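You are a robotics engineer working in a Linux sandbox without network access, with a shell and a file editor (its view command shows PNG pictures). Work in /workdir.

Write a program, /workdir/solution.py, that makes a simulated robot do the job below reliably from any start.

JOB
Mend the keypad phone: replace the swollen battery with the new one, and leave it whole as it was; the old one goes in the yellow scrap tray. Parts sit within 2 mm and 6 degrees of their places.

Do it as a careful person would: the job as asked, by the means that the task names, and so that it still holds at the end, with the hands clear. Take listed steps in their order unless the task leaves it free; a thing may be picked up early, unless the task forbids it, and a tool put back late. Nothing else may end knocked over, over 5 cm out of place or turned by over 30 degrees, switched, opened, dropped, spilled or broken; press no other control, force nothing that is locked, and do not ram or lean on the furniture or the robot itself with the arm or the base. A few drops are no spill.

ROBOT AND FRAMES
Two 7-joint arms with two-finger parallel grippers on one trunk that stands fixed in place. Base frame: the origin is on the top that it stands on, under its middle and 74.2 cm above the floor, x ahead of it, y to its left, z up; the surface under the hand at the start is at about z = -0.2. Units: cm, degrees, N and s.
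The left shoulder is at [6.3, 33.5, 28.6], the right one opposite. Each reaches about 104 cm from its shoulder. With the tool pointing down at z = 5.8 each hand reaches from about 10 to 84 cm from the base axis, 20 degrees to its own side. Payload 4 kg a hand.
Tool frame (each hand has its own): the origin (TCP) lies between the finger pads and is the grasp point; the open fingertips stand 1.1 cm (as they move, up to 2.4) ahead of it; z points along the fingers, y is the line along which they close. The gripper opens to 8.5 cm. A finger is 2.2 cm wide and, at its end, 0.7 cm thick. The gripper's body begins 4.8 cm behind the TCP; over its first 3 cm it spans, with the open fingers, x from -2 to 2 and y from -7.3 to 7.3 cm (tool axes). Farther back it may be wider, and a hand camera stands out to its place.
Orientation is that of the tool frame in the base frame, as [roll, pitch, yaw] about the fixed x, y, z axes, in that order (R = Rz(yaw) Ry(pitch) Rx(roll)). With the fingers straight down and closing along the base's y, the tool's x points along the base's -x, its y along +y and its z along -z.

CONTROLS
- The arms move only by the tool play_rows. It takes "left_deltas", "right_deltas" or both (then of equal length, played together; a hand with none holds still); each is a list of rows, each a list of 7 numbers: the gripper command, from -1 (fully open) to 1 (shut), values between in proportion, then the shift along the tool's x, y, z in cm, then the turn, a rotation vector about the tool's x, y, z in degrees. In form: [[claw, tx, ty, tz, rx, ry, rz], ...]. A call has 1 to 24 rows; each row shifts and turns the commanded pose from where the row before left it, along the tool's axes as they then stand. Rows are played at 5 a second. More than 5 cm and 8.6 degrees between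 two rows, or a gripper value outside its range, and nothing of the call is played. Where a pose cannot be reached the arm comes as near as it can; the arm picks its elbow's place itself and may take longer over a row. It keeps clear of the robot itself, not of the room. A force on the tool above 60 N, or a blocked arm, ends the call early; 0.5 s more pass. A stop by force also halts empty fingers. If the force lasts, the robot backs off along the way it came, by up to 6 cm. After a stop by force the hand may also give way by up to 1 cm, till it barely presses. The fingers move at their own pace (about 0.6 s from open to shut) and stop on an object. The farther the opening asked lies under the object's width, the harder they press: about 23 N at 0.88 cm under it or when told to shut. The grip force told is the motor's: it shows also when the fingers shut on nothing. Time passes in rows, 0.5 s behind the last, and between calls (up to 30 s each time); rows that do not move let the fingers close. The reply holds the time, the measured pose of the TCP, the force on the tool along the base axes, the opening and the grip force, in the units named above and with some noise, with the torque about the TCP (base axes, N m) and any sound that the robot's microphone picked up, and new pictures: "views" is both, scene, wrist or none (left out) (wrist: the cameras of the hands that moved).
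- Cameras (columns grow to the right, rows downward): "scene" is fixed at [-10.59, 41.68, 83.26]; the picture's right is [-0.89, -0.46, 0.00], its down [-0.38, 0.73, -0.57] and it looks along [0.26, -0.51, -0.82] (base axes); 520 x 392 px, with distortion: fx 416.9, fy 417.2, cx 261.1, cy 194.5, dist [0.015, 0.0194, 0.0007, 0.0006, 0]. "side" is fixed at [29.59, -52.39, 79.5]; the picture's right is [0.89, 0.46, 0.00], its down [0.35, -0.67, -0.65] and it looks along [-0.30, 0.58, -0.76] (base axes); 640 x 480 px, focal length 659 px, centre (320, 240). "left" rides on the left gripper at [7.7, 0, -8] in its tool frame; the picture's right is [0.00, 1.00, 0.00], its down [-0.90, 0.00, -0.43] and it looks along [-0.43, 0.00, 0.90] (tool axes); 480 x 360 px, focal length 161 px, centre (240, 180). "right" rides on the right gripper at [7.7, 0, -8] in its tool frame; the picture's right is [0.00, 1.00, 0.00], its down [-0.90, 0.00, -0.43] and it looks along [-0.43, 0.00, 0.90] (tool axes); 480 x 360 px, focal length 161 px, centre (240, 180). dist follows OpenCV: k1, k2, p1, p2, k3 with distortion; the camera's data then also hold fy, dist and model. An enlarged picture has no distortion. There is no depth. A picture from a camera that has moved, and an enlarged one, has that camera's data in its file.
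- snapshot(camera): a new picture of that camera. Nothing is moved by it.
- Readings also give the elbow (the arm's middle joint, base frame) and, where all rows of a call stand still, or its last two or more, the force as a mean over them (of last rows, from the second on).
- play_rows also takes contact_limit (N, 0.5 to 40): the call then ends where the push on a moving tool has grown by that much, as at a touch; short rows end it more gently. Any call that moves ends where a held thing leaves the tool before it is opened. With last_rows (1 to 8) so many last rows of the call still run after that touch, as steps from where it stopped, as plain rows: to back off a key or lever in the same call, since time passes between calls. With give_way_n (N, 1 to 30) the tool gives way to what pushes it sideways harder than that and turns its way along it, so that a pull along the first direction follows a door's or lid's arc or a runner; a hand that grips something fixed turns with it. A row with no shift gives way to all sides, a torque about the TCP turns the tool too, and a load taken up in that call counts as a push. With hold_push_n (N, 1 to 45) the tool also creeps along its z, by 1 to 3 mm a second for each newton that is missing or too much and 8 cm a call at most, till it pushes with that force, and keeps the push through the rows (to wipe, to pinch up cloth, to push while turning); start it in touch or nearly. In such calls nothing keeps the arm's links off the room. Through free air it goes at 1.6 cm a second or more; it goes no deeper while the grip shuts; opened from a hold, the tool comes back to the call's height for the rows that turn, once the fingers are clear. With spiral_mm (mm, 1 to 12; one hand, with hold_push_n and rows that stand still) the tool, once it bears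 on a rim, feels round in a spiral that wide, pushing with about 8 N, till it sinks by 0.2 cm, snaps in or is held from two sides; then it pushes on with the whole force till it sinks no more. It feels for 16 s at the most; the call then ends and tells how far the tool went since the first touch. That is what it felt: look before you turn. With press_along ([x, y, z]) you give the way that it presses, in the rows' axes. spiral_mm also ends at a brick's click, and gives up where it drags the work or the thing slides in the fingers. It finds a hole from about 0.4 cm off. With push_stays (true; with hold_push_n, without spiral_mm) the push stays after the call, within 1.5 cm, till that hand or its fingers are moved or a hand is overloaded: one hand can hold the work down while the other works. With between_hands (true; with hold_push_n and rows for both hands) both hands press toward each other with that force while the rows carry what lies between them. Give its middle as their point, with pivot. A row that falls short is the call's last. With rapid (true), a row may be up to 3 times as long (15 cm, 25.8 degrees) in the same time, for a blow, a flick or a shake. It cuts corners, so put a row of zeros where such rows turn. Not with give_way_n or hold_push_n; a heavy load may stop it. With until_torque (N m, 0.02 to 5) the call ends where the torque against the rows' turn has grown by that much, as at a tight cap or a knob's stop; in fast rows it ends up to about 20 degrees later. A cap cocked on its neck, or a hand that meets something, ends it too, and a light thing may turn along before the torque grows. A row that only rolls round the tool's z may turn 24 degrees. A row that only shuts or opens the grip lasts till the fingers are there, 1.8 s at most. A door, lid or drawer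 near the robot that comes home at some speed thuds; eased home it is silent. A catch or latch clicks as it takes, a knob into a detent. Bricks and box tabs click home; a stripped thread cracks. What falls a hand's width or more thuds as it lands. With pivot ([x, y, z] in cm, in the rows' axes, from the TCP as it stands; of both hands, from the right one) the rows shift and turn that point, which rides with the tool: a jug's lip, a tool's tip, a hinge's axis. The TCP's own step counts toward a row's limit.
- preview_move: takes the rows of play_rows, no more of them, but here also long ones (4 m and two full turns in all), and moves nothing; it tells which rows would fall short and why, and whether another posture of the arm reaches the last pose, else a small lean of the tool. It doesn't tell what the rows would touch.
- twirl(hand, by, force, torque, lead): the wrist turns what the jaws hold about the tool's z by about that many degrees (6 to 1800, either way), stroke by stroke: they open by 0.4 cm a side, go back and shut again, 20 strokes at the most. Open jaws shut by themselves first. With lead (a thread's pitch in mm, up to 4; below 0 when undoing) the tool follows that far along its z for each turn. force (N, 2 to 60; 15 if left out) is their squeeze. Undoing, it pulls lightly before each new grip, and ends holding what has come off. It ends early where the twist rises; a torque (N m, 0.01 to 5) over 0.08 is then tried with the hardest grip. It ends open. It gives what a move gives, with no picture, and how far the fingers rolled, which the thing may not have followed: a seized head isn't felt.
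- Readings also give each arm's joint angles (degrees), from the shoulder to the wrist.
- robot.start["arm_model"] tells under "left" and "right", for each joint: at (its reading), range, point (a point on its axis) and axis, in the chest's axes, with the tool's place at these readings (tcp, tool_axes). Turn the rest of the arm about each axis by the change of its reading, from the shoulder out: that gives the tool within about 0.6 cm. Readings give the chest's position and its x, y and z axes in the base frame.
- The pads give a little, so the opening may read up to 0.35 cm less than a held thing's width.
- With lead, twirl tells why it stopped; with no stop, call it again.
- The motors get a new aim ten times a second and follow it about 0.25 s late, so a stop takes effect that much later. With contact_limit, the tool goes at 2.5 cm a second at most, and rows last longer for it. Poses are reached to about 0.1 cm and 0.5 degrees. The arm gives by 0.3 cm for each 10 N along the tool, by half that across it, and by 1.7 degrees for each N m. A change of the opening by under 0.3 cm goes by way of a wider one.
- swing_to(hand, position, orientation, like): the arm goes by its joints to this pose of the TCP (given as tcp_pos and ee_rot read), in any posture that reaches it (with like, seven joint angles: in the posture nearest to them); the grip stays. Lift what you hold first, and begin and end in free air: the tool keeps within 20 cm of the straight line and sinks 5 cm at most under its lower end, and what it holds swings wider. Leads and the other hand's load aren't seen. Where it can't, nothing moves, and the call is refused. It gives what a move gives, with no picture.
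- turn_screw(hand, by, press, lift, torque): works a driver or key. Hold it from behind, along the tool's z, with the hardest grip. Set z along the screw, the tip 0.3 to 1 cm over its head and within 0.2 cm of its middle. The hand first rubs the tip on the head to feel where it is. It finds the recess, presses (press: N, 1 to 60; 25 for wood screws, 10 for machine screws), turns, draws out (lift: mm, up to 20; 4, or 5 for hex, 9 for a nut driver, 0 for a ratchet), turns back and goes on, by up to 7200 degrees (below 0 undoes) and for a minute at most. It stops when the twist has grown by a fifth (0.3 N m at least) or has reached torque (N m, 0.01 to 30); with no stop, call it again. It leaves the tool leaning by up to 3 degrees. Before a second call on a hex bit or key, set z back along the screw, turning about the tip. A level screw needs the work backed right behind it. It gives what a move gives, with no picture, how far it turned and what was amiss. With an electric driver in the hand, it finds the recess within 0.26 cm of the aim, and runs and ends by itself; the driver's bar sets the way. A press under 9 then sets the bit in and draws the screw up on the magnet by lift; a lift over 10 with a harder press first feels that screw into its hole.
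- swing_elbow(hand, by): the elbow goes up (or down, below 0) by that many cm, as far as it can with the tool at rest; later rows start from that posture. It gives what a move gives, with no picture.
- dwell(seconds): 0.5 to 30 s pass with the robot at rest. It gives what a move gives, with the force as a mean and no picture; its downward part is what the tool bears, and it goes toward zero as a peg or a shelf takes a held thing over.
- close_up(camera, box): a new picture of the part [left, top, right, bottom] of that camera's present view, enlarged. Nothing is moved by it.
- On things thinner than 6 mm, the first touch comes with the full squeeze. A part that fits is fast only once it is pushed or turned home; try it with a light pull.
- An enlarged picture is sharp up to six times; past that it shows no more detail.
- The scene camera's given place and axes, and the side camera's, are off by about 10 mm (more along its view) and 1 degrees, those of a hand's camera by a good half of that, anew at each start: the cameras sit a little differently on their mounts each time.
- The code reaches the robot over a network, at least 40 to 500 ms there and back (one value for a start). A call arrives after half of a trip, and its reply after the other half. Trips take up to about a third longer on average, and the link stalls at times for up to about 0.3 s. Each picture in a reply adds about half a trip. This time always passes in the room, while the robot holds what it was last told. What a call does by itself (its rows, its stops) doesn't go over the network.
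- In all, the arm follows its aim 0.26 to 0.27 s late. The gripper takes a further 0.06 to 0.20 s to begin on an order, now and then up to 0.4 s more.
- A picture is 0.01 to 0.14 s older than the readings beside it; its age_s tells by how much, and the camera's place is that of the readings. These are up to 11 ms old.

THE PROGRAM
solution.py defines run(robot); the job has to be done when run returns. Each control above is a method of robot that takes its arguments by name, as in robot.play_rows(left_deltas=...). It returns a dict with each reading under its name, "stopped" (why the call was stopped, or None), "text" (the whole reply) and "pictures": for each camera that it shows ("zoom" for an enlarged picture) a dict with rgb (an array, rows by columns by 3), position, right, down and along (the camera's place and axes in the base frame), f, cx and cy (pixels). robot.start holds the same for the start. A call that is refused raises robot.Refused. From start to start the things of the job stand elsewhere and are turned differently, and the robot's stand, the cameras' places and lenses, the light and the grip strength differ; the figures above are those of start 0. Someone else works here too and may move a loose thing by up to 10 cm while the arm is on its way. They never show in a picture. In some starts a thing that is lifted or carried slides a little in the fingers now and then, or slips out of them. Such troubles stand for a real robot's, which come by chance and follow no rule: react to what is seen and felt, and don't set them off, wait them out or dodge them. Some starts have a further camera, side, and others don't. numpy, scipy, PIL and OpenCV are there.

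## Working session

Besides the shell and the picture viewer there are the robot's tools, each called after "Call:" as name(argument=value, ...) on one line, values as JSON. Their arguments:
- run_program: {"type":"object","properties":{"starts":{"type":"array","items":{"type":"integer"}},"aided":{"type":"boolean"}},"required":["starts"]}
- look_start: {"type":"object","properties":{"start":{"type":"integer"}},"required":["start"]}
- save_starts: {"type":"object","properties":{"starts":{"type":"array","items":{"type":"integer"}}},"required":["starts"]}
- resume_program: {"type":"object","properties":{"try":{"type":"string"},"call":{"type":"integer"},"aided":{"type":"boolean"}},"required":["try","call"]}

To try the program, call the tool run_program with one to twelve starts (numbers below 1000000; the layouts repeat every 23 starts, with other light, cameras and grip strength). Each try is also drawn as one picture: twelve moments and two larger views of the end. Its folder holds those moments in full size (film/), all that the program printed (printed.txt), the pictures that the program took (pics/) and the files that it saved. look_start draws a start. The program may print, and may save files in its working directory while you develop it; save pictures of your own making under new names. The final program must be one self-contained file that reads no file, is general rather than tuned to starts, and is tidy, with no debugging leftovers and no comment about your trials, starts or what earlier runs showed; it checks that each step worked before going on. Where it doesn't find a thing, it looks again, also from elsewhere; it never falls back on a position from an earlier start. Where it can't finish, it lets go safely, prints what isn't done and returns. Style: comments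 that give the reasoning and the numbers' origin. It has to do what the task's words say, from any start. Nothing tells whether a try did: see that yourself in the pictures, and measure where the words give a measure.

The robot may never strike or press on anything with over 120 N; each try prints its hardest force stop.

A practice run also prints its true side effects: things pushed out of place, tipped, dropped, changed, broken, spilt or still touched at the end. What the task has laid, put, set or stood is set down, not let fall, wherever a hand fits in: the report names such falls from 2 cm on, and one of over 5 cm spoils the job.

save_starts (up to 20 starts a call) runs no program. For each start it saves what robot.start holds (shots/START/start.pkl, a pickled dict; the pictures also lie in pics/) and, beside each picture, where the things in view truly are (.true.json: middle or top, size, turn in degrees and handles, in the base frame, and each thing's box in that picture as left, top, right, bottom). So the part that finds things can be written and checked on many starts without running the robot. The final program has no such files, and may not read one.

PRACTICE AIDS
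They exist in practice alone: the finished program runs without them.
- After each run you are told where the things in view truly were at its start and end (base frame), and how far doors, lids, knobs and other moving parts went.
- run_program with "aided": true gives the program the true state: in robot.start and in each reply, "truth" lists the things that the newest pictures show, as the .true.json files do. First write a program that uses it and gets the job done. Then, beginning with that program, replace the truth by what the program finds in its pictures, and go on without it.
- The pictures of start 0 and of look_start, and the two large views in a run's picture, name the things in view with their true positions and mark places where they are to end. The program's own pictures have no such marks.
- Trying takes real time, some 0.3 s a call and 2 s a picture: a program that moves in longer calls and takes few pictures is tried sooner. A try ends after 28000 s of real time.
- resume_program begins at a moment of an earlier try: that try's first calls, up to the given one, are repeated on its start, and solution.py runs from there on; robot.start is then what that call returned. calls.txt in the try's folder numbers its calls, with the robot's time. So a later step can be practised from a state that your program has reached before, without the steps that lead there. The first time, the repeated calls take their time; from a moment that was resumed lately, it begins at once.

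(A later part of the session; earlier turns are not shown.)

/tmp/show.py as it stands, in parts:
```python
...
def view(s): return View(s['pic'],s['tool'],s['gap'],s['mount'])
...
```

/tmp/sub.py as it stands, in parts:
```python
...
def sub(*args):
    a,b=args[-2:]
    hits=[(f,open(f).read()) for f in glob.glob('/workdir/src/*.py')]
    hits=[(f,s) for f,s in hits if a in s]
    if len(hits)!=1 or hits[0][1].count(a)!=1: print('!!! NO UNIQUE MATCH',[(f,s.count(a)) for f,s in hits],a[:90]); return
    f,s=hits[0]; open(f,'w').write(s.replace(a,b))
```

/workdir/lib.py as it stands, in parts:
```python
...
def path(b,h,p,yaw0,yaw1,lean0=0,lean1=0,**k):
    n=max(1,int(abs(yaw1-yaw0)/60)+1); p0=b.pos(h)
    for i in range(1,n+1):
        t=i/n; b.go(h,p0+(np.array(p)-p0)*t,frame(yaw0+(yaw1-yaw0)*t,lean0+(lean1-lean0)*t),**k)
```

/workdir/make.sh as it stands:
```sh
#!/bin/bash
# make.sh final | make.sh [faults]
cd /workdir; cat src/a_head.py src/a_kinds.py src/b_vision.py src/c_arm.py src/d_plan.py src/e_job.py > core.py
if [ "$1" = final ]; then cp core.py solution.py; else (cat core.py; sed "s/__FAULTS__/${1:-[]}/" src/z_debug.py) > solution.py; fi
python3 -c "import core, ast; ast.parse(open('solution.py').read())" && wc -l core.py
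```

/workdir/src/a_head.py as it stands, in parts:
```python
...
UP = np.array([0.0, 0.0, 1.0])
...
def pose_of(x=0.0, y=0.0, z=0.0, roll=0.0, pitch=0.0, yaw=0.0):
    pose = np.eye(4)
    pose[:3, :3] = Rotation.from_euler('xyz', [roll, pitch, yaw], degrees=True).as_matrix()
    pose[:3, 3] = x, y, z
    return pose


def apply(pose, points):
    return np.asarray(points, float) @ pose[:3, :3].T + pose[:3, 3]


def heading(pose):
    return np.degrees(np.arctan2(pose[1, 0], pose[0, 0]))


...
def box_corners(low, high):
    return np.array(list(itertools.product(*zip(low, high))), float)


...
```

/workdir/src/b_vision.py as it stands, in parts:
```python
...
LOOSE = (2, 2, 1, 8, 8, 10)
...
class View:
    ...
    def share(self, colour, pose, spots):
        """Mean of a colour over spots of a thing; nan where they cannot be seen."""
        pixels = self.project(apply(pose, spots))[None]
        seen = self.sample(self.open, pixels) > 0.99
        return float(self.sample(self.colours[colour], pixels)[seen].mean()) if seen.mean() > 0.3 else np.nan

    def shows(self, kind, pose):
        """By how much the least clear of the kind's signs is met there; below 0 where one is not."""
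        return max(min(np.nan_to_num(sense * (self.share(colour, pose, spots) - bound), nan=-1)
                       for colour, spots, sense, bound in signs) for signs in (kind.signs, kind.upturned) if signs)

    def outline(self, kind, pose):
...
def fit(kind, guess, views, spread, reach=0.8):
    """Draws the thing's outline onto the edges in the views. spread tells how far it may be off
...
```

```bash
cd /workdir; cat src/e_job.py
```

```text
# ---------------------------------------------------------------- the job

# Stances of the left hand; those of the right are their mirror images.
PARK = np.array([28, 35, 27, 180, 0, 0.0])    # beside the mat, its camera turned away
LOOKOUTS = np.array([[17, 2, 26, 180, 0, -180], [19, -12, 20, 180, 0, -180],
                     [19, 13, 20, 180, 0, -180], [20, 6, 20, 180, 0, -100.0]])
TRIES = 8


def mirrored(stance, arm):
    return stance * [1, arm.side, 1, 1, 1, arm.side]


class Job:
    def __init__(self, robot):
        self.link = Link(robot)
        self.left, self.right = Arm(self.link, 'left'), Arm(self.link, 'right')
        self.arm = None       # the arm over the mat; the other one is parked
        self.bench = None
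        self.phone = PHONE    # or OPEN_PHONE
        self.home = None      # where the phone was picked up from
        self.mended = False

    # ------------------------------------------------------------ looking

    def travel(self, stance):
        self.arm.follow(self.bench.free_way(self.arm, stance))

    def call_in(self, arm):
        """Makes this the working arm."""
        if self.arm is not arm:
            self.park()
            arm.open(8.5)
            arm.swing(mirrored(LOOKOUTS[0], arm))
            self.arm = arm
        if self.bench is None:
            self.bench = Bench(find_mat(arm.look()))
        if not arm.calibrated:
            self.calibrate()

    def park(self):
        if self.arm is not None:
            self.travel(np.r_[20, self.arm.side * 2, 22, 180, 0, np.clip(self.arm.stance[5], -180, 180)])
            self.arm.swing(mirrored(PARK, self.arm))
            self.arm = None

    def calibrate(self):
        """Five views of the phone, shifted and turned against each other, fix the camera's mounting
        to about 0.05 cm. They agree only if the phone lay still all along."""
        arm, kind = self.arm, self.phone
        for _ in range(4):
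            x, y = self.find(kind)[:2, 3]
            views, poses = [], []
            for stance in [LOOKOUTS[0]] + [np.r_[x_at, np.clip(arm.side * y + shift, -20, 14), 14, 180, 0, yaw]
                                           for x_at, shift, yaw in ((20, -9, -180), (20, 9, -180),
                                                                    (np.clip(x + 2, 16, 20), 10, -80),
                                                                    (np.clip(x + 2, 16, 20), 1, -60))]:
                self.travel(mirrored(stance, arm))
                views.append(arm.look(kind, self.bench.lies[kind], margin=3))
                poses.append(recognise(kind, self.bench.lies[kind], views[-1]))
                if poses[-1] is None:
                    break
            else:
                mount, pose, misfit = calibrate(kind, views, poses)
                if misfit < 0.1:
                    arm.mount, arm.calibrated, self.bench.lies[kind] = mount, True, pose
                    return
        raise Setback(f'the {arm.name} camera could not be calibrated')

    def see(self, kind, guess):
        """Looks for the thing near the guess without moving; notes and returns its pose, or None."""
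        view = self.arm.look(kind, guess)
        if self.arm.held:
            view.hide(self.arm.held, self.arm.held_pose)
        pose = recognise(kind, guess, view)
        if pose is None:
            return None
        # A view tells a distance to about 2 per cent; what the thing rests on tells it exactly.
        floor = max([other.floor for other in self.bench.beneath(pose) if other is not kind], default=0)
        if abs(pose[2, 3] - floor) < 0.02 * np.linalg.norm(pose[:3, 3] - view.camera[:3, 3]) and tilt(pose) < 1:
            pose = fit(kind, pose_of(*pose[:2, 3], floor, yaw=heading(pose)), [view], LYING)[0]
        self.bench.lies[kind] = pose
        return pose

    def search(self, kind):
        """Looks for the thing all over the mat and its border without moving."""
        last = self.bench.lies.get(kind, pose_of())
        area = np.add(self.bench.mat, (-3, -5, 2, 5))
        for guess in self.arm.look().search(kind, np.clip(last[2, 3], 0, 1) + kind.size[2], area, count=4):
            if apart(guess, last)[1] > 90:
                guess = guess @ pose_of(yaw=180)
            if (pose := self.see(kind, guess)) is not None:
                return pose
        return None

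    def find(self, kind):
        """Looks where the thing was last seen, then everywhere from one lookout after another."""
        if kind in self.bench.lies and (pose := self.see(kind, self.bench.lies[kind])) is not None:
            return pose
        for lookout in LOOKOUTS:
            self.travel(mirrored(lookout, self.arm))
            if (pose := self.search(kind)) is not None:
                return pose
        if kind is self.phone and kind in self.bench.lies:
            # It may be open after all, or the cover may have come to lie on it again.
            self.note_phone(OPEN_PHONE if kind is PHONE else PHONE)
        raise Setback(f'the {kind.name} is not to be seen')

    def look_again(self):
        """Brings up to date what can be seen from where the hand is, and returns those things."""
        return [kind for kind, pose in list(self.bench.lies.items()) if kind.colour and kind is not self.arm.held
                and (self.see(kind, pose) is not None or self.search(kind) is not None)]

    def survey(self, *needed):
        self.travel(mirrored(LOOKOUTS[0], self.arm))
        self.bench.lies.pop(OBSTACLE, None)
        seen = self.look_again()
        for kind in needed:
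            if kind not in seen:
                self.find(kind)

    def note_phone(self, kind):
        """The phone has come open, or closed. Fingers that are on the cover now hold the other thing."""
        self.phone, self.bench.lies[kind] = kind, self.bench.lies.pop(self.phone)
        self.bench.lies.pop(COVER, None)
        self.mended, self.link.catch = False, None
        if self.arm.held is PHONE:
            self.arm.held, self.arm.grip = COVER, np.linalg.inv(COVER_SEAT) @ self.arm.grip
        elif self.arm.held is COVER:
            self.arm.held, self.arm.grip = PHONE, COVER_SEAT @ self.arm.grip

    def heed_catch(self):
        """Takes account of a catch that has given or taken without being meant to."""
        if self.link.catch == 'snap' and self.phone is OPEN_PHONE:
            self.note_phone(PHONE)
        elif self.link.catch == 'pop' and self.phone is PHONE:
            self.mended = False
            if self.arm.held is PHONE and self.arm.grip[0, 3] > -2.2:
                self.note_phone(OPEN_PHONE)

    # ------------------------------------------------------------ handling

    def grasp(self, kind, arm, grip):
        """Looks at the thing from just above and grips it; False if it is not where it was seen before."""
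        expected = levelled(self.bench.lies[kind])
        stance = arm.stance_for(expected @ grip)
        self.call_in(arm)
        arm.open(open_gap(kind))
        self.travel(backed(stance))
        pose = self.find(kind)
        shift, turn = apart(pose, expected)
        if shift > 0.6 or turn > 4 or is_canted(pose) or abs(arm.stance - backed(stance))[:3].max() > 1:
            return False
        stance = arm.stance_for(levelled(pose) @ grip, arm.reading('joint angles')[6])
        self.bench.tried.append(stance[:3])
        clear = backed(stance, kind.size[2] + 0.6)
        if arm.follow([backed(stance, APPROACH - 1), clear], step=0.5, contact_limit=6):
            raise Setback(f'the fingers met something over the {kind.name}')
        arm.settle(clear, 0.12)
        if not arm.follow([stance], step=0.15, contact_limit=4):
            arm.settle(stance, 0.1)
        elif arm.stance[2] - stance[2] > 0.3:
            raise Setback(f'the fingers met something beside the {kind.name}')
        else:
            arm.nudge(0.15 * UP)
        # A part that slopes lengthwise is carried so; it counts as level at the height of its lower end.
        lower_end = levelled(pose) @ pose_of(z=-abs(pose[2, 0]) * kind.size[0] / 2)
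        arm.close_on(kind, np.linalg.inv(lower_end) @ arm.tool)
        self.bench.tried.clear()
        return True

    def drag(self, kind):
        """Draws a thing out of a tight spot; the pads hold on it better than the mat does."""
        move = self.bench.plan_drag(kind, [self.left, self.right])
        if move is None:
            raise Setback(f'no hand has room to move the {kind.name}')
        arm, pose = move.arm, self.bench.lies[kind]
        start = arm.stance_for(levelled(pose) @ move.grip)
        self.call_in(arm)
        arm.open(DRAG_GAP)
        self.travel(backed(start))
        if arm.follow([raised(start, 1.2)], step=0.5, contact_limit=4) or arm.lower(start, force=3) > -np.inf:
            shift = np.r_[(move.goal - pose)[:2, 3], 0, 0, 0, 0]
            arm.follow([arm.stance + shift], step=0.3, hold_push_n=5, press_along=(-UP @ arm.tool[:3, :3]).tolist())
            self.bench.lies[kind] = move.goal
        arm.follow([backed(arm.stance)], step=1.0)

    def shift_aside(self, kind):
        """Brings a thing that lies badly to a free place, by any grip that fits or else by dragging."""
        arms = sorted([self.left, self.right], key=lambda arm: arm is not self.arm)
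        move = self.bench.plan(kind, [levelled(self.bench.lies[kind])], arms, kind.grips)
        if move is None:
            self.drag(kind)
        elif self.grasp(kind, move.arm, move.grip):
            self.lay_aside()
        else:
            return
        self.survey(kind)

    def take(self, kind, goals, arms, grips):
        """Grips the thing so that it can be brought to one of the goals(), and returns that one."""
        for _ in range(6):
            move = self.bench.plan(kind, goals(), arms, grips)
            if move is None:
                self.shift_aside(kind)
            elif self.grasp(kind, move.arm, move.grip):
                return move.goal
        raise Setback(f'the {kind.name} could not be taken up')

    def carry(self, goal):
        """Brings the held thing to just above the goal; returns the stance that sets it down."""
        arm = self.arm
        end = arm.stance_for(goal @ arm.grip)
        way, room = self.bench.route(arm, arm.held, arm.grip, arm.stance, end)
        if room < -0.2:
            raise Setback(f'there is no free way for the {arm.held.name}')
        arm.follow(way[:1], step=0.4)
        if arm.follow(way, step=1.5, contact_limit=8):
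            self.run_into_something()
        return end

    def run_into_something(self):
        self.bench.lies[OBSTACLE] = pose_of(*self.arm.held_pose[:2, 3])
        raise Setback(f'the {self.arm.held.name} met something on its way')

    def release(self):
        arm, kind = self.arm, self.arm.held
        self.bench.lies[kind] = arm.held_pose
        arm.open(kind.size[1] + 0.9)
        arm.follow([backed(arm.stance, 1.5), backed(arm.stance)], step=1.0)

    def set_down(self, stance):
        """The slack allows for a thing that has slid or tipped in the fingers."""
        height = self.arm.lower(stance)
        if height > 1.0:
            self.run_into_something()
        if height < -0.5:
            raise Setback(f'the {self.arm.held.name} found nothing to rest on')
        self.release()

    def lay_aside(self):
        place = self.bench.spare_place(self.arm)
        if place is None:
            raise Setback(f'there is no free place for the {self.arm.held.name}')
        self.set_down(self.carry(place))

    def let_go(self):
        """After a setback: lays down what is held, on a free place if it can, and lifts the hand clear."""
        arm = self.arm
        if arm.held:
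            try:
                self.look_again()
                self.lay_aside()
            except Setback:
                if not arm.held:
                    raise
                arm.lower(raised(arm.stance, -arm.held_pose[2, 3]))
                self.release()
        elif arm.stance[2] < 8:
            arm.open(max(arm.opening, min(arm.reading('finger_gap') + 1.9, 8.5)))
            arm.follow([backed(arm.stance)], step=1.0)

    def persist(self, step):
        """Runs a step, and after a setback runs it again; each begins with a new look."""
        for attempt in range(TRIES):
            try:
                if attempt and self.arm is not None:
                    self.heed_catch()
                    self.let_go()
                return step()
            except Dropped as drop:
                print(drop)
                self.bench.lies[drop.kind] = pose_of(*drop.pose[:2, 3], yaw=heading(drop.pose))
            except Setback as setback:
                print(setback)
        raise GiveUp(f'{TRIES} attempts failed')

    # ------------------------------------------------------------ the phone's place

    def suits(self, pose, wanted, but=()):
        """Whether the hands have room for all the work on a phone at this pose."""
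        bench, left, right = self.bench, self.left, self.right
        parts = [self.phone, *but]
        holder = left.stance_for(pose @ HOLDER)
        needs = [(right, COVER, pose @ COVER_SEAT @ grip_pose(COVER)), (right, PHONE, pose @ PULL_GRIP),
                 (left, NEW_BATTERY, pose @ BAY @ grip_pose(NEW_BATTERY))]
        for arm, kind, tool in needs:
            stance = arm.stance_for(tool)
            if bench.room(arm, [backed(stance), stance], open_gap(kind), parts) < wanted:
                return False
        return self.phone is OPEN_PHONE or bench.room(left, [*self.holder_way(holder), holder], HOLDER_GAP, parts) > wanted

    def move_phone(self, goals):
        if not goals:
            raise Setback('there is no free place for the phone')
        goal = self.take(self.phone, lambda: goals, [self.left, self.right], self.phone.grips)
        self.set_down(self.carry(goal))
        if apart(self.find(self.phone), goal)[0] > 1.5:
            raise Setback('the phone does not lie where it was put')

    def present_phone(self, but=()):
        """Brings the phone to a place that suits the hands, unless it lies at one."""
        lies = self.bench.lies
        if not self.suits(lies[self.phone], TIGHT, but):
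            if self.home is None:
                self.home = levelled(lies[self.phone])
            for kind in (COVER, NEW_BATTERY):
                if kind in lies and level_gap(kind, lies[kind], PHONE, WORK_PLACES[0]) < 1.1:
                    self.shift_aside(kind)
            free = [place for place in WORK_PLACES if self.bench.is_free(self.phone, place, 1.0)]
            roomy = itertools.islice((place for place in free if self.suits(place, ROOMY)), 2)
            self.move_phone(list(roomy) or [place for place in free if self.suits(place, 2 * TIGHT)])

    # ------------------------------------------------------------ the steps

    def look_round(self):
        for arm in (self.right, self.left):
            if arm is not self.arm:
                arm.swing(mirrored(PARK, arm))
        self.call_in(self.left)
        self.survey(PHONE, TRAY, NEW_BATTERY)
        self.bench.mat = find_mat(self.arm.look())
        battery = self.bench.lies[NEW_BATTERY]
        if battery[2, 3] > STAND.floor / 2:
            self.bench.lies[STAND] = pose_of(*battery[:2, 3], yaw=heading(battery))

    @staticmethod
    def holder_way(holder):
        """The left hand comes in from high beyond the lens, so that it never nears the right."""
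        near = raised(backed(holder, 2.5), 1.0)
        return [raised(backed(holder, 6), 10) + [0, 10, 0, 0, 0, 0], raised(backed(holder, 6), 2), near]

    def pull_cover(self):
        """Grips the cover, holds the body down with the other hand and pulls till the catch gives."""
        left, right, bench = self.left, self.right, self.bench
        self.survey(PHONE)
        self.present_phone()
        self.call_in(right)
        self.survey(PHONE)
        if not (self.suits(bench.lies[PHONE], TIGHT) and self.grasp(PHONE, right, PULL_GRIP)):
            raise Setback('the phone no longer lies at the work place')
        phone = bench.lies[PHONE]
        holder = left.stance_for(phone @ HOLDER)
        way = self.holder_way(holder)
        left.open(HOLDER_GAP)
        left.swing(way[0])
        try:
            if left.follow([*way[1:], raised(holder, 0.8)], step=0.8, contact_limit=10):
                raise Setback('the left hand met something on its way in')
            if abs(left.lower(holder, force=3)) > 0.4:
                raise Setback("the left hand did not find the phone's top")
            # The catch gives at about 6 N. The pull has the longer lever, so the phone would tip
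            # under a light hold. Once the cover is free, the right hand feels next to nothing.
            for force in (20, 27, 34):
                depth = left.hold_down(force)
                right.nudge(0.5 * UP)
                pull = -right.reading('force')[2]
                left.nudge(depth * UP)
                if pull < 2.5:
                    break
                right.nudge(-0.5 * UP)
            else:
                raise Setback('the cover did not come off')
            self.note_phone(OPEN_PHONE)
        finally:
            left.follow([raised(backed(left.stance, 1.0), 0.3), *way[::-1]], step=1.5)
            left.swing(mirrored(PARK, left))

    def open_phone(self):
        """Leaves the phone open, with the cover flat on the mat and clear of it."""
        lies = self.bench.lies
        if self.phone is PHONE:
            self.pull_cover()
            self.lay_aside()
        self.survey(COVER)
        for _ in range(4):
            if level_gap(COVER, lies[COVER], OPEN_PHONE, lies[OPEN_PHONE]) > 1 and lies[COVER][2, 3] < 0.7:
                return self.find(OPEN_PHONE)
            self.shift_aside(COVER)
        raise Setback('the cover still lies on the phone')

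    def is_scrapped(self):
        """Whichever way it lies, the battery turns a tenth or more of the tray's floor grey."""
        self.travel(mirrored(LOOKOUTS[0], self.arm))
        tray = self.find(TRAY)
        return self.arm.look(TRAY, tray).share('grey', tray, patch((-5.2, 5.2), (-4, 4), 1.0, 25)) > 0.05

    def scrap_old_battery(self):
        bench = self.bench

        def places():
            tray, turn = bench.lies[TRAY], heading(bench.lies[OLD_BATTERY])
            return [pose_of(*apply(tray, [x, y, 0])[:2], TRAY.floor, yaw=turn + change)
                    for x, y in ((0, 0), (1.5, 0), (-1.5, 0), (0, 1), (0, -1))
                    for change in (-30, 0, -60, 30, -90, 60, 90, -120, 120)]
        phone = self.open_phone()
        if not self.is_scrapped():
            bench.lies.setdefault(OLD_BATTERY, phone @ BAY)
            self.find(OLD_BATTERY)
            place = self.take(OLD_BATTERY, places, [self.right, self.left], OLD_BATTERY.grips)
            tray = bench.lies[TRAY]
            stance = self.carry(place)
            if self.see(TRAY, tray) is None or apart(bench.lies[TRAY], tray)[0] > 1:
                raise Setback('the tray is not where it was')
            self.set_down(stance)
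            if not self.is_scrapped():
                raise Setback('the swollen battery is not in the tray')
        bench.lies.pop(OLD_BATTERY, None)

    def fetch(self, kind, seat, arms):
        """Takes up a part for the open phone, level and by its middle, so that it can be pressed home."""
        def seats():
            return [self.bench.lies[OPEN_PHONE] @ seat]
        self.open_phone()
        self.find(kind)
        if self.bench.plan(kind, seats(), arms, kind.grips[:1]) is None:
            self.present_phone(but=[kind])
        self.take(kind, seats, arms, kind.grips[:1])
        if tilt(self.bench.lies[kind]) > 4:
            raise Setback(f'the {kind.name} did not lie flat')

    def line_up(self, seat):
        """Holds the part over its seat in the phone and returns the stance that seats it. How it
        sits in the fingers is seen 2.5 cm short of there, where no red lies behind its edges."""
        arm, kind, bench = self.arm, self.arm.held, self.bench
        self.carry(bench.lies[OPEN_PHONE] @ seat @ pose_of(2.5))
        view = arm.look(kind, arm.held_pose, margin=1.5)
        part, match = fit(HELD_BATTERY if kind is NEW_BATTERY else kind, arm.held_pose, [view], GRIPPED, reach=1.0)
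        if match < 0.6:
            raise Setback(f'the {kind.name} is not clearly seen in the fingers')
        arm.grip = np.linalg.inv(part) @ arm.tool
        self.carry(bench.lies[OPEN_PHONE] @ seat)
        view = arm.look(OPEN_PHONE, bench.lies[OPEN_PHONE], margin=1.5)
        view.hide(kind, arm.held_pose)
        phone, match = fit(OPEN_PHONE, bench.lies[OPEN_PHONE], [view], LYING, reach=0.6)
        if match < 0.5:
            raise Setback('the phone is not where it was')
        bench.lies[OPEN_PHONE] = phone
        return arm.stance_for(phone @ seat @ arm.grip)

    def press_home(self, stance):
        """Lowers the part and presses it with some 10 N, which lets the chamfers draw it in.
        Returns how far it stands proud: on the rim that is 0.35 cm or more."""
        if self.arm.lower(stance) < -0.45:
            raise Setback('there is no seat under the part')
        self.arm.nudge(-0.35 * UP)
        return self.arm.stance[2] - stance[2]

    def insert_new_battery(self):
        self.fetch(NEW_BATTERY, BAY, [self.left, self.right])
        if not any(self.press_home(self.line_up(BAY @ pose_of(along))) < 0.18 for along in (0, 0.12, -0.12)):
            raise Setback('the new battery stays on the rim of the bay')
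        self.arm.nudge(0.25 * UP)
        self.release()
        seat = self.find(OPEN_PHONE) @ BAY
        shift, turn = apart(self.find(NEW_BATTERY), seat)
        if shift > 0.3 or turn > 4 or tilt(self.bench.lies[NEW_BATTERY]) > 6:
            raise Setback('the new battery does not lie in the bay')
        del self.bench.lies[NEW_BATTERY]

    def phone_hangs_on(self):
        """Lifts the cover a little. If the catch has taken, the whole phone's outline comes along;
        the cover alone gives two thirds of it."""
        self.arm.nudge(1.6 * UP)
        pose = self.arm.held_pose @ np.linalg.inv(COVER_SEAT)
        return fit(PHONE, pose, [self.arm.look(PHONE, pose, margin=1.5)], (0.2, 0.2, 0.1, 1, 1, 1), reach=0.4)[1] > 0.82

    def put_cover_on(self):
        if self.mended:
            return
        self.fetch(COVER, COVER_SEAT, [self.right, self.left])
        arm = self.arm
        # Short of its seat the cover rides on the rim; beyond it, it sinks and can be slid home.
        for along in (0.05, 0.15, 0.25):
            stance = self.line_up(COVER_SEAT @ pose_of(along))
            if self.press_home(stance) > 0.2 and self.link.catch != 'snap':
                continue
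            if self.link.catch != 'snap':
                arm.nudge(0.25 * UP - 0.4 * self.bench.lies[OPEN_PHONE][:3, 0])
                arm.nudge(-0.25 * UP)
            down = arm.stance
            if self.phone_hangs_on():
                self.note_phone(PHONE)
                self.mended = True
                return self.set_down(down)
        raise Setback('the cover does not click')

    def put_phone_back(self):
        bench = self.bench
        self.put_cover_on()
        self.survey(PHONE)
        if self.home is not None:
            goals = [self.home]
            if (bench.gaps(PHONE, self.home)[1:].min() < 0.2
                    or bench.plan(PHONE, goals, [self.left, self.right], PHONE.grips) is None):
                goals = list(itertools.islice(bench.free_places(PHONE, self.home, 1.5, [0]), 12))
            self.move_phone(goals)
        if self.link.catch == 'pop':
            raise Setback('the cover has sprung off its catch')


def run(robot):
    job = Job(robot)
    steps = [('find the things', job.look_round),
             ('take the cover off', job.open_phone),
             ('put the swollen battery in the tray', job.scrap_old_battery),
             ('put the new battery in', job.insert_new_battery),
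             ('put the cover on', job.put_cover_on),
             ('put the phone back', job.put_phone_back),
             ('clear the hands away', job.park)]
    for index, (name, step) in enumerate(steps):
        try:
            job.persist(step)
        except GiveUp as why:
            print(f'Giving up ({why}). Not done:', '; '.join(name for name, _ in steps[index:]))
            try:
                if job.arm is not None:
                    job.let_go()
                    job.park()
            except Setback as setback:
                print(setback)
            return
        print('done:', name)
```

```bash
cd /workdir; cat src/z_debug.py; cat /tmp/sub.py; cat /tmp/ev2.py; cat /tmp/l.sh; cat /tmp/show.py
```

```text
# ================= development logging only =================
import pickle, time as _time, traceback, sys
np.set_printoptions(precision=2, suppress=True, linewidth=200)
_LOG = open('log.txt', 'w'); _SHOTS = []; _T = {}
def log(*a):
    print(*a, file=_LOG, flush=True)
def _p(pose):
    return 'None' if pose is None else '(%.2f %.2f %.2f | %.1f %.1f %.1f)' % (*pose[:3, 3], *Rotation.from_matrix(pose[:3, :3]).as_euler('xyz', degrees=True))
_NAMES = {'phone': 'red keypad phone', 'open phone': 'red keypad phone', 'cover': 'battery cover', 'scrap tray': 'yellow scrap tray'}
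def _truth(kind):
    t = _T.get('truth', {}).get(_NAMES.get(kind.name, kind.name))
    return '' if t is None else 'TRUE (%.1f %.1f %.1f | tilt %s yaw %s)' % (*t['centre'][:2], t['foot_top_z'][0], t['tilt'], t['yaw'])
_call = Link.call
def call(self, control, **k):
    r = _call(self, control, **k); _T['n'] = _T.get('n', 0) + 1
    if 'truth' in r and r.get('pictures'): _T['truth'] = {t['name']: t for t in r['truth']}
    if control == 'close_up': _T['pic'] = r['pictures']['zoom']; return r
    h = k.get('hand') or ('left' if 'left_deltas' in k else 'right')
    extra = [l for l in r['text'].split('\n') if not l.startswith(('time', 'left_', 'right_', 'chest', 'left joints', 'right joints', 'stops so', 'stopped in'))]
    log('  %d %.0fs %s %s' % (_T['n'], r['time'], h[0], control[:5]), *r[h + '_tcp_pos'], '|', *r[h + '_ee_rot'], '|F', r[h + '_force'][2], '|g', r[h + '_finger_gap'], r[h + '_finger_force'], '|J', *[int(v) for v in r[h + '_joint angles']], '|ex', int(r[h + '_elbow'][0]),
        (r['stopped'] or '').replace('the force on the tool changed by as much as was asked', 'touch').split('; the comm')[0][:150], *extra)
    _T['ex'] = max(_T.get('ex', 0), r[h + '_elbow'][0])
    return r
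Link.call = call
_look = Arm.look
def look(self, kind=None, pose=None, **k):
    v = _look(self, kind, pose, **k)
    pic = dict(_T['pic']); pic['rgb'] = cv2.imencode('.png', pic['rgb'])[1]
    _SHOTS.append(dict(pic=pic, tool=v.tool, gap=v.gap, mount=self.mount, arm=self.name, kind=kind and kind.name, pose=pose, held=self.held and self.held.name, grip=self.grip, truth=_T.get('truth'), call=_T['n'], fits=[]))
    log('  %d LOOK #%d' % (_T['n'], len(_SHOTS) - 1), kind and kind.name)
    return v
Arm.look = look
_recognise = recognise
def recognise(kind, guess, view):
    _T['quiet'] = True; pose = _recognise(kind, guess, view); _T['quiet'] = False
    log('    SEE', kind.name, _p(pose), _truth(kind), '' if pose is None else 'match %.2f signs %s' % (_fit(kind, pose, [view], (1e-3,) * 6, .2)[1], np.array([view.share(c, pose, s) for c, s, _, _ in kind.signs])))
    _SHOTS[-1]['fits'].append((kind.name, pose))
    return pose
_fit = fit
def fit(kind, guess, views, spread, reach=0.8):
    pose, match = _fit(kind, guess, views, spread, reach)
    if not _T.get('quiet'):
        log('    FIT', kind.name, _p(pose), 'from', _p(guess), _truth(kind), 'match %.2f' % match, 'shows %.2f' % views[0].shows(kind, pose)); _SHOTS[-1]['fits'].append((kind.name, pose))
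    return pose, match
_calibrate = calibrate
def calibrate(kind, views, poses):
    m, p, mis = _calibrate(kind, views, poses); log('    CAL', _p(m), _p(p), _truth(kind), 'misfit %.3f' % mis); return m, p, mis
def _wrap(cls, name, show=lambda r: r):
    f = getattr(cls, name)
    def g(self, *a, **k):
        t = _time.process_time(); r = f(self, *a, **k); log('   ', name.upper(), show(r), '%.1fs' % (_time.process_time() - t)); return r
    setattr(cls, name, g)
_wrap(Bench, 'plan', lambda m: m and (m.arm.name, _p(m.grip), _p(m.goal)))
_wrap(Bench, 'plan_drag', lambda m: m and (m.arm.name, _p(m.grip), _p(m.goal))); _wrap(Bench, 'spare_place', _p); _wrap(Job, 'is_scrapped')
_wrap(Arm, 'lower'); _wrap(Arm, 'hold_down'); _wrap(Job, 'press_home'); _wrap(Job, 'phone_hangs_on')
import random
FAULTS = __FAULTS__
_rnd = random.SystemRandom(); _MINE = {}
for group in FAULTS:
    name, n, lo, hi = _rnd.choice(group); _MINE[name, n] = _rnd.uniform(lo, hi)
_carry = Job.carry
def carry(self, goal):
    arm = self.arm; kind = arm.held; n = _T[kind.name] = _T.get(kind.name, 0) + 1
    if (kind.name, n) not in _MINE: return _carry(self, goal)
    way = self.bench.route(arm, kind, arm.grip, arm.stance, arm.stance_for(goal @ arm.grip))[0]
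    k = int(round(_MINE[kind.name, n] * (len(way) - 1)))
    arm.follow(way[:1], step=0.4); arm.follow(way[:k + 1], step=1.5)
    print('INJECT', kind.name, n, '%.2f' % _MINE[kind.name, n], _p(arm.held_pose))
    arm.open(kind.size[1] + 0.9)
    raise Dropped(kind, arm.held_pose)
Job.carry = carry
_print = print
def print(*a, **k):
    if 'file' in k: return _print(*a, **k)
    log('##', *a)
    if not str(a[0]).startswith('done'): _print(_T.get('n'), *a)
_run = run
def run(robot):
    t = _time.process_time()
    try: _run(robot)
    except Exception: _print(traceback.format_exc()[-700:]); log(traceback.format_exc())
    _print('cpu %.0f looks %d elbow %.0f' % (_time.process_time() - t, len(_SHOTS), _T['ex']))
    pickle.dump(_SHOTS, open('shots.pkl', 'wb'))
import glob
def sub(*args):
    a,b=args[-2:]
    hits=[(f,open(f).read()) for f in glob.glob('/workdir/src/*.py')]
    hits=[(f,s) for f,s in hits if a in s]
    if len(hits)!=1 or hits[0][1].count(a)!=1: print('!!! NO UNIQUE MATCH',[(f,s.count(a)) for f,s in hits],a[:90]); return
    f,s=hits[0]; open(f,'w').write(s.replace(a,b))
import sys,re,time; sys.path.insert(0,'/tmp')
from show import *
NAMES={'cover':'battery cover','new battery':'new battery','swollen battery':'swollen battery'}
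seen=set()
for run in sys.argv[1:]:
    S=load(run)
    for n,s in enumerate(S):
        if s['kind'] in NAMES and s['held'] is None and s['truth'] and NAMES[s['kind']] in s['truth']:
            t=s['truth'][NAMES[s['kind']]]; v=view(s); key=(run,s['kind'],tuple(t['centre']),round(v.camera[2,3]/8),s['arm'])
            if t['tilt']<3 or key in seen: continue
            seen.add(key); k=KINDS[s['kind']]; t0=time.time(); p=recognise(k,s['pose'],v)
            if p is None: print(run[-2:],n,k.name[:7],'camz %.0f'%v.camera[2,3],'None',t['centre'],t['tilt']); continue
            c=apply(p,k.size[2]/2*UP)
            print(run[-2:],n,k.name[:7],'camz %.0f'%v.camera[2,3],'err %.2f %.2f %.2f'%tuple(c-t['centre']),'tilt %.0f/%d'%(tilt(p),t['tilt']),'yaw %.0f'%wrap(heading(p)-t['yaw']),'match %.2f'%fit(k,p,[v],(1e-3,)*6,.2)[1],'%.1fs'%(time.time()-t0))
#!/bin/bash
# run from to
awk -v a=$2 -v b=$3 '/^  [0-9]+ /{n=$1} n>=a&&n<=b' /workdir/runs/$1/log.txt | sed -e 's/ hardest press.*//' -e 's/ play_//' -e 's/|J.*|ex/|ex/' -e 's/stopped in row \([0-9]*\) ([a-z]* hand):/\1/' | cut -c1-${4:-170}
import sys,pickle; sys.path.insert(0,'/workdir')
from core import *
import core
KINDS={k.name:k for k in (PHONE,OPEN_PHONE,COVER,NEW_BATTERY,OLD_BATTERY,TRAY)}
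def load(run):
    S=pickle.load(open(f'/workdir/runs/{run}/shots.pkl','rb'))
    for s in S: s['pic']['rgb']=cv2.imdecode(s['pic']['rgb'],1)
    return S
def view(s): return View(s['pic'],s['tool'],s['gap'],s['mount'])
def draw(s,fits=None,img=None,k=1):
    v=view(s); im=(s['pic']['rgb'][...,::-1] if img is None else img).copy(); im=cv2.resize(im,None,fx=k,fy=k,interpolation=cv2.INTER_CUBIC)
    for name,pose in (s['fits'] if fits is None else fits):
        if pose is None: continue
        for p in v.project(apply(pose,v.outline(KINDS[name],pose)[0])): cv2.circle(im,tuple(int(x) for x in p*k),1,(0,255,0),-1)
    return im
def sheet(ims,cols=3,w=480,out='/tmp/m.png'):
    ims=[cv2.resize(i,(w,w*3//4),interpolation=cv2.INTER_AREA) for i in ims]
    ims+= [0*ims[0]]*(-len(ims)%cols)
    cv2.imwrite(out,np.vstack([np.hstack(ims[i:i+cols]) for i in range(0,len(ims),cols)]))
if __name__=='__main__':
    S=load(sys.argv[1]); ims=[]
    for n in sys.argv[2:]:
        im=draw(S[int(n)]); cv2.putText(im,n,(5,25),0,.9,(255,255,255),2); ims.append(im)
    sheet(ims,cols=min(3,len(ims)) if len(ims)!=4 else 2,w=480 if len(ims)>4 or len(ims)==3 else 640)
```

```bash
cd /workdir; cp -r src /tmp/src_ctx5_broken; cat > /tmp/e1.py <<'EOF'
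import sys; sys.path.insert(0,'/tmp')
from sub import sub
sub('''        return max(min(np.nan_to_num(sense * (self.share(colour, pose, spots) - bound), nan=-1)
                       for colour, spots, sense, bound in signs) for signs in (kind.signs, kind.upturned) if signs)
''','''        def margin(colour, spots, sense, bound):
            return float(np.nan_to_num(sense * (self.share(colour, pose, spots) - bound), nan=-1))
        return max(min(margin(*sign) for sign in signs) for signs in (kind.signs, kind.upturned) if signs)
''')
sub('''def recognise(kind, guess, view):
    """The thing's pose''','''def fit_leaning(kind, pose, view):
    """The best fit for a part with one edge on the mat and the other propped up on something.
    Each trial pose keeps the middle of its top on the same line of sight."""
    top, eye = kind.size[2] * UP, view.camera[:3, 3]
    sight = apply(pose, top) - eye
    fits = []
    for roll, pitch in ((22, 0), (-22, 0), (42, 0), (-42, 0), (0, 18), (0, -18)):
        start = pose_of(yaw=heading(pose)) @ pose_of(roll=roll, pitch=pitch)
        height = apply(start, top)[2] - apply(start, box_corners(*kind.box))[:, 2].min()
        start[:3, 3] = eye + sight * (height - eye[2]) / sight[2] - apply(start, top)
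        fits.append(fit(kind, start, [view], LOOSE))
    return max(fits, key=lambda result: result[1])


def recognise(kind, guess, view):
    """The thing's pose''')
EOF
python3 /tmp/e1.py; ./make.sh; python3 /tmp/ev2.py 036_start69 036_start70 036_start71 036_start72 036_start73 036_start74 031_start64 031_start66 031_start54
```

```text
1439 core.py
69 32 cover camz 34 err -0.08 0.05 -0.03 tilt 28/22 yaw -0 match 0.87 1.4s
69 33 cover camz 17 err -0.08 0.05 0.01 tilt 23/22 yaw -0 match 0.87 1.5s
69 52 swollen camz 34 None [5.5, 14.1, 0.7] 178
69 69 new bat camz 34 err -0.12 -0.11 0.23 tilt 11/14 yaw 1 match 1.00 0.5s
69 74 new bat camz 17 err -0.23 -0.39 0.09 tilt 11/14 yaw 0 match 1.00 0.4s
70 32 cover camz 35 err -0.10 0.08 0.16 tilt 0/14 yaw 1 match 0.83 1.4s
70 33 cover camz 18 err 0.01 0.13 -0.00 tilt 13/14 yaw 0 match 0.85 1.4s
71 32 cover camz 35 err 0.22 0.17 -0.48 tilt 44/42 yaw 0 match 0.96 2.9s
71 128 cover camz 35 err 0.25 0.16 -0.35 tilt 44/42 yaw -0 match 0.97 1.8s
71 160 cover camz 33 err 0.24 0.19 -0.26 tilt 44/42 yaw -0 match 0.96 1.7s
71 173 cover camz 28 err 0.27 0.63 -0.56 tilt 43/42 yaw -1 match 0.94 1.5s
72 32 cover camz 34 err 0.15 0.04 -0.24 tilt 0/22 yaw 0 match 0.79 1.3s
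72 36 cover camz 35 err -0.02 -0.02 -0.06 tilt 0/22 yaw 1 match 0.80 1.1s
72 44 cover camz 35 err -0.02 -0.02 0.06 tilt 0/22 yaw 0 match 0.80 1.0s
72 52 cover camz 35 err -0.07 0.02 0.01 tilt 0/23 yaw 0 match 0.80 0.8s
73 32 cover camz 35 err 0.08 -0.08 -0.14 tilt 0/22 yaw 0 match 0.78 1.9s
73 44 cover camz 35 err 0.12 -0.01 0.13 tilt 0/22 yaw -1 match 0.83 0.7s
73 48 cover camz 35 err 0.12 -0.05 0.14 tilt 0/22 yaw -0 match 0.79 0.7s
73 52 cover camz 35 err 0.14 0.02 0.07 tilt 0/22 yaw -0 match 0.82 0.8s
73 56 cover camz 35 err 0.10 -0.01 0.10 tilt 0/22 yaw -0 match 0.83 0.7s
74 32 cover camz 34 err -0.01 0.04 -0.14 tilt 25/22 yaw 0 match 0.86 0.9s
74 33 cover camz 17 err -0.03 0.07 0.01 tilt 24/22 yaw -0 match 0.85 0.9s
74 64 new bat camz 34 err -0.04 -0.10 0.30 tilt 14/18 yaw 0 match 1.00 0.2s
74 69 new bat camz 18 err 0.01 -0.41 0.11 tilt 14/18 yaw -0 match 1.00 0.2s
64 28 cover camz 34 err -0.21 0.07 0.21 tilt 0/11 yaw 0 match 0.80 0.8s
64 40 cover camz 34 None [16.3, -1.4, 1.6] 12
64 49 cover camz 34 None [15.4, -1.2, 1.3] 20
64 59 cover camz 34 None [12.4, -2.1, 1.3] 20
64 68 cover camz 34 None [12.1, -2.0, 1.3] 22
64 78 cover camz 34 None [13.4, -1.8, 1.2] 22
66 35 swollen camz 33 err 0.04 -0.09 -0.04 tilt 0/9 yaw -1 match 0.79 0.9s
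66 39 swollen camz 17 err 0.05 -0.08 0.02 tilt 9/9 yaw 1 match 0.84 0.7s
66 44 swollen camz 33 err 0.02 -0.13 -0.01 tilt 0/11 yaw -1 match 0.77 0.7s
66 48 swollen camz 16 err 0.05 -0.09 -0.00 tilt 9/11 yaw 1 match 0.83 0.9s
66 62 swollen camz 33 err 0.05 -0.16 0.04 tilt 0/11 yaw -2 match 0.77 0.6s
66 66 swollen camz 16 err 0.11 -0.10 0.00 tilt 9/11 yaw 0 match 0.81 0.7s
66 71 swollen camz 33 err 0.02 -0.16 0.00 tilt 0/11 yaw -1 match 0.74 0.8s
66 75 swollen camz 17 err 0.05 -0.12 0.02 tilt 10/11 yaw 0 match 0.81 1.4s
```

```bash
cd /workdir; python3 /tmp/show.py 031_start64 40 49 59 78; cp /tmp/m.png /tmp/m1.png; python3 /tmp/show.py 036_start72 32 36; cp /tmp/m.png /tmp/m2.png; grep -n "##" runs/031_start64/log.txt | head -20
```

```text
39:## done: find the things
126:## the cover did not come down on a flat place
147:## done: take the cover off
195:## the fingers met something beside the swollen battery
226:## the fingers met something beside the swollen battery
282:## the fingers met something beside the swollen battery
314:## the fingers met something beside the swollen battery
374:## the swollen battery slipped out of the fingers
402:## no hand has room to move the swollen battery
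403:## Giving up (6 attempts failed). Not done: put the swollen battery in the tray; put the new battery in; put the cover on; put the phone back; clear the hands away
```

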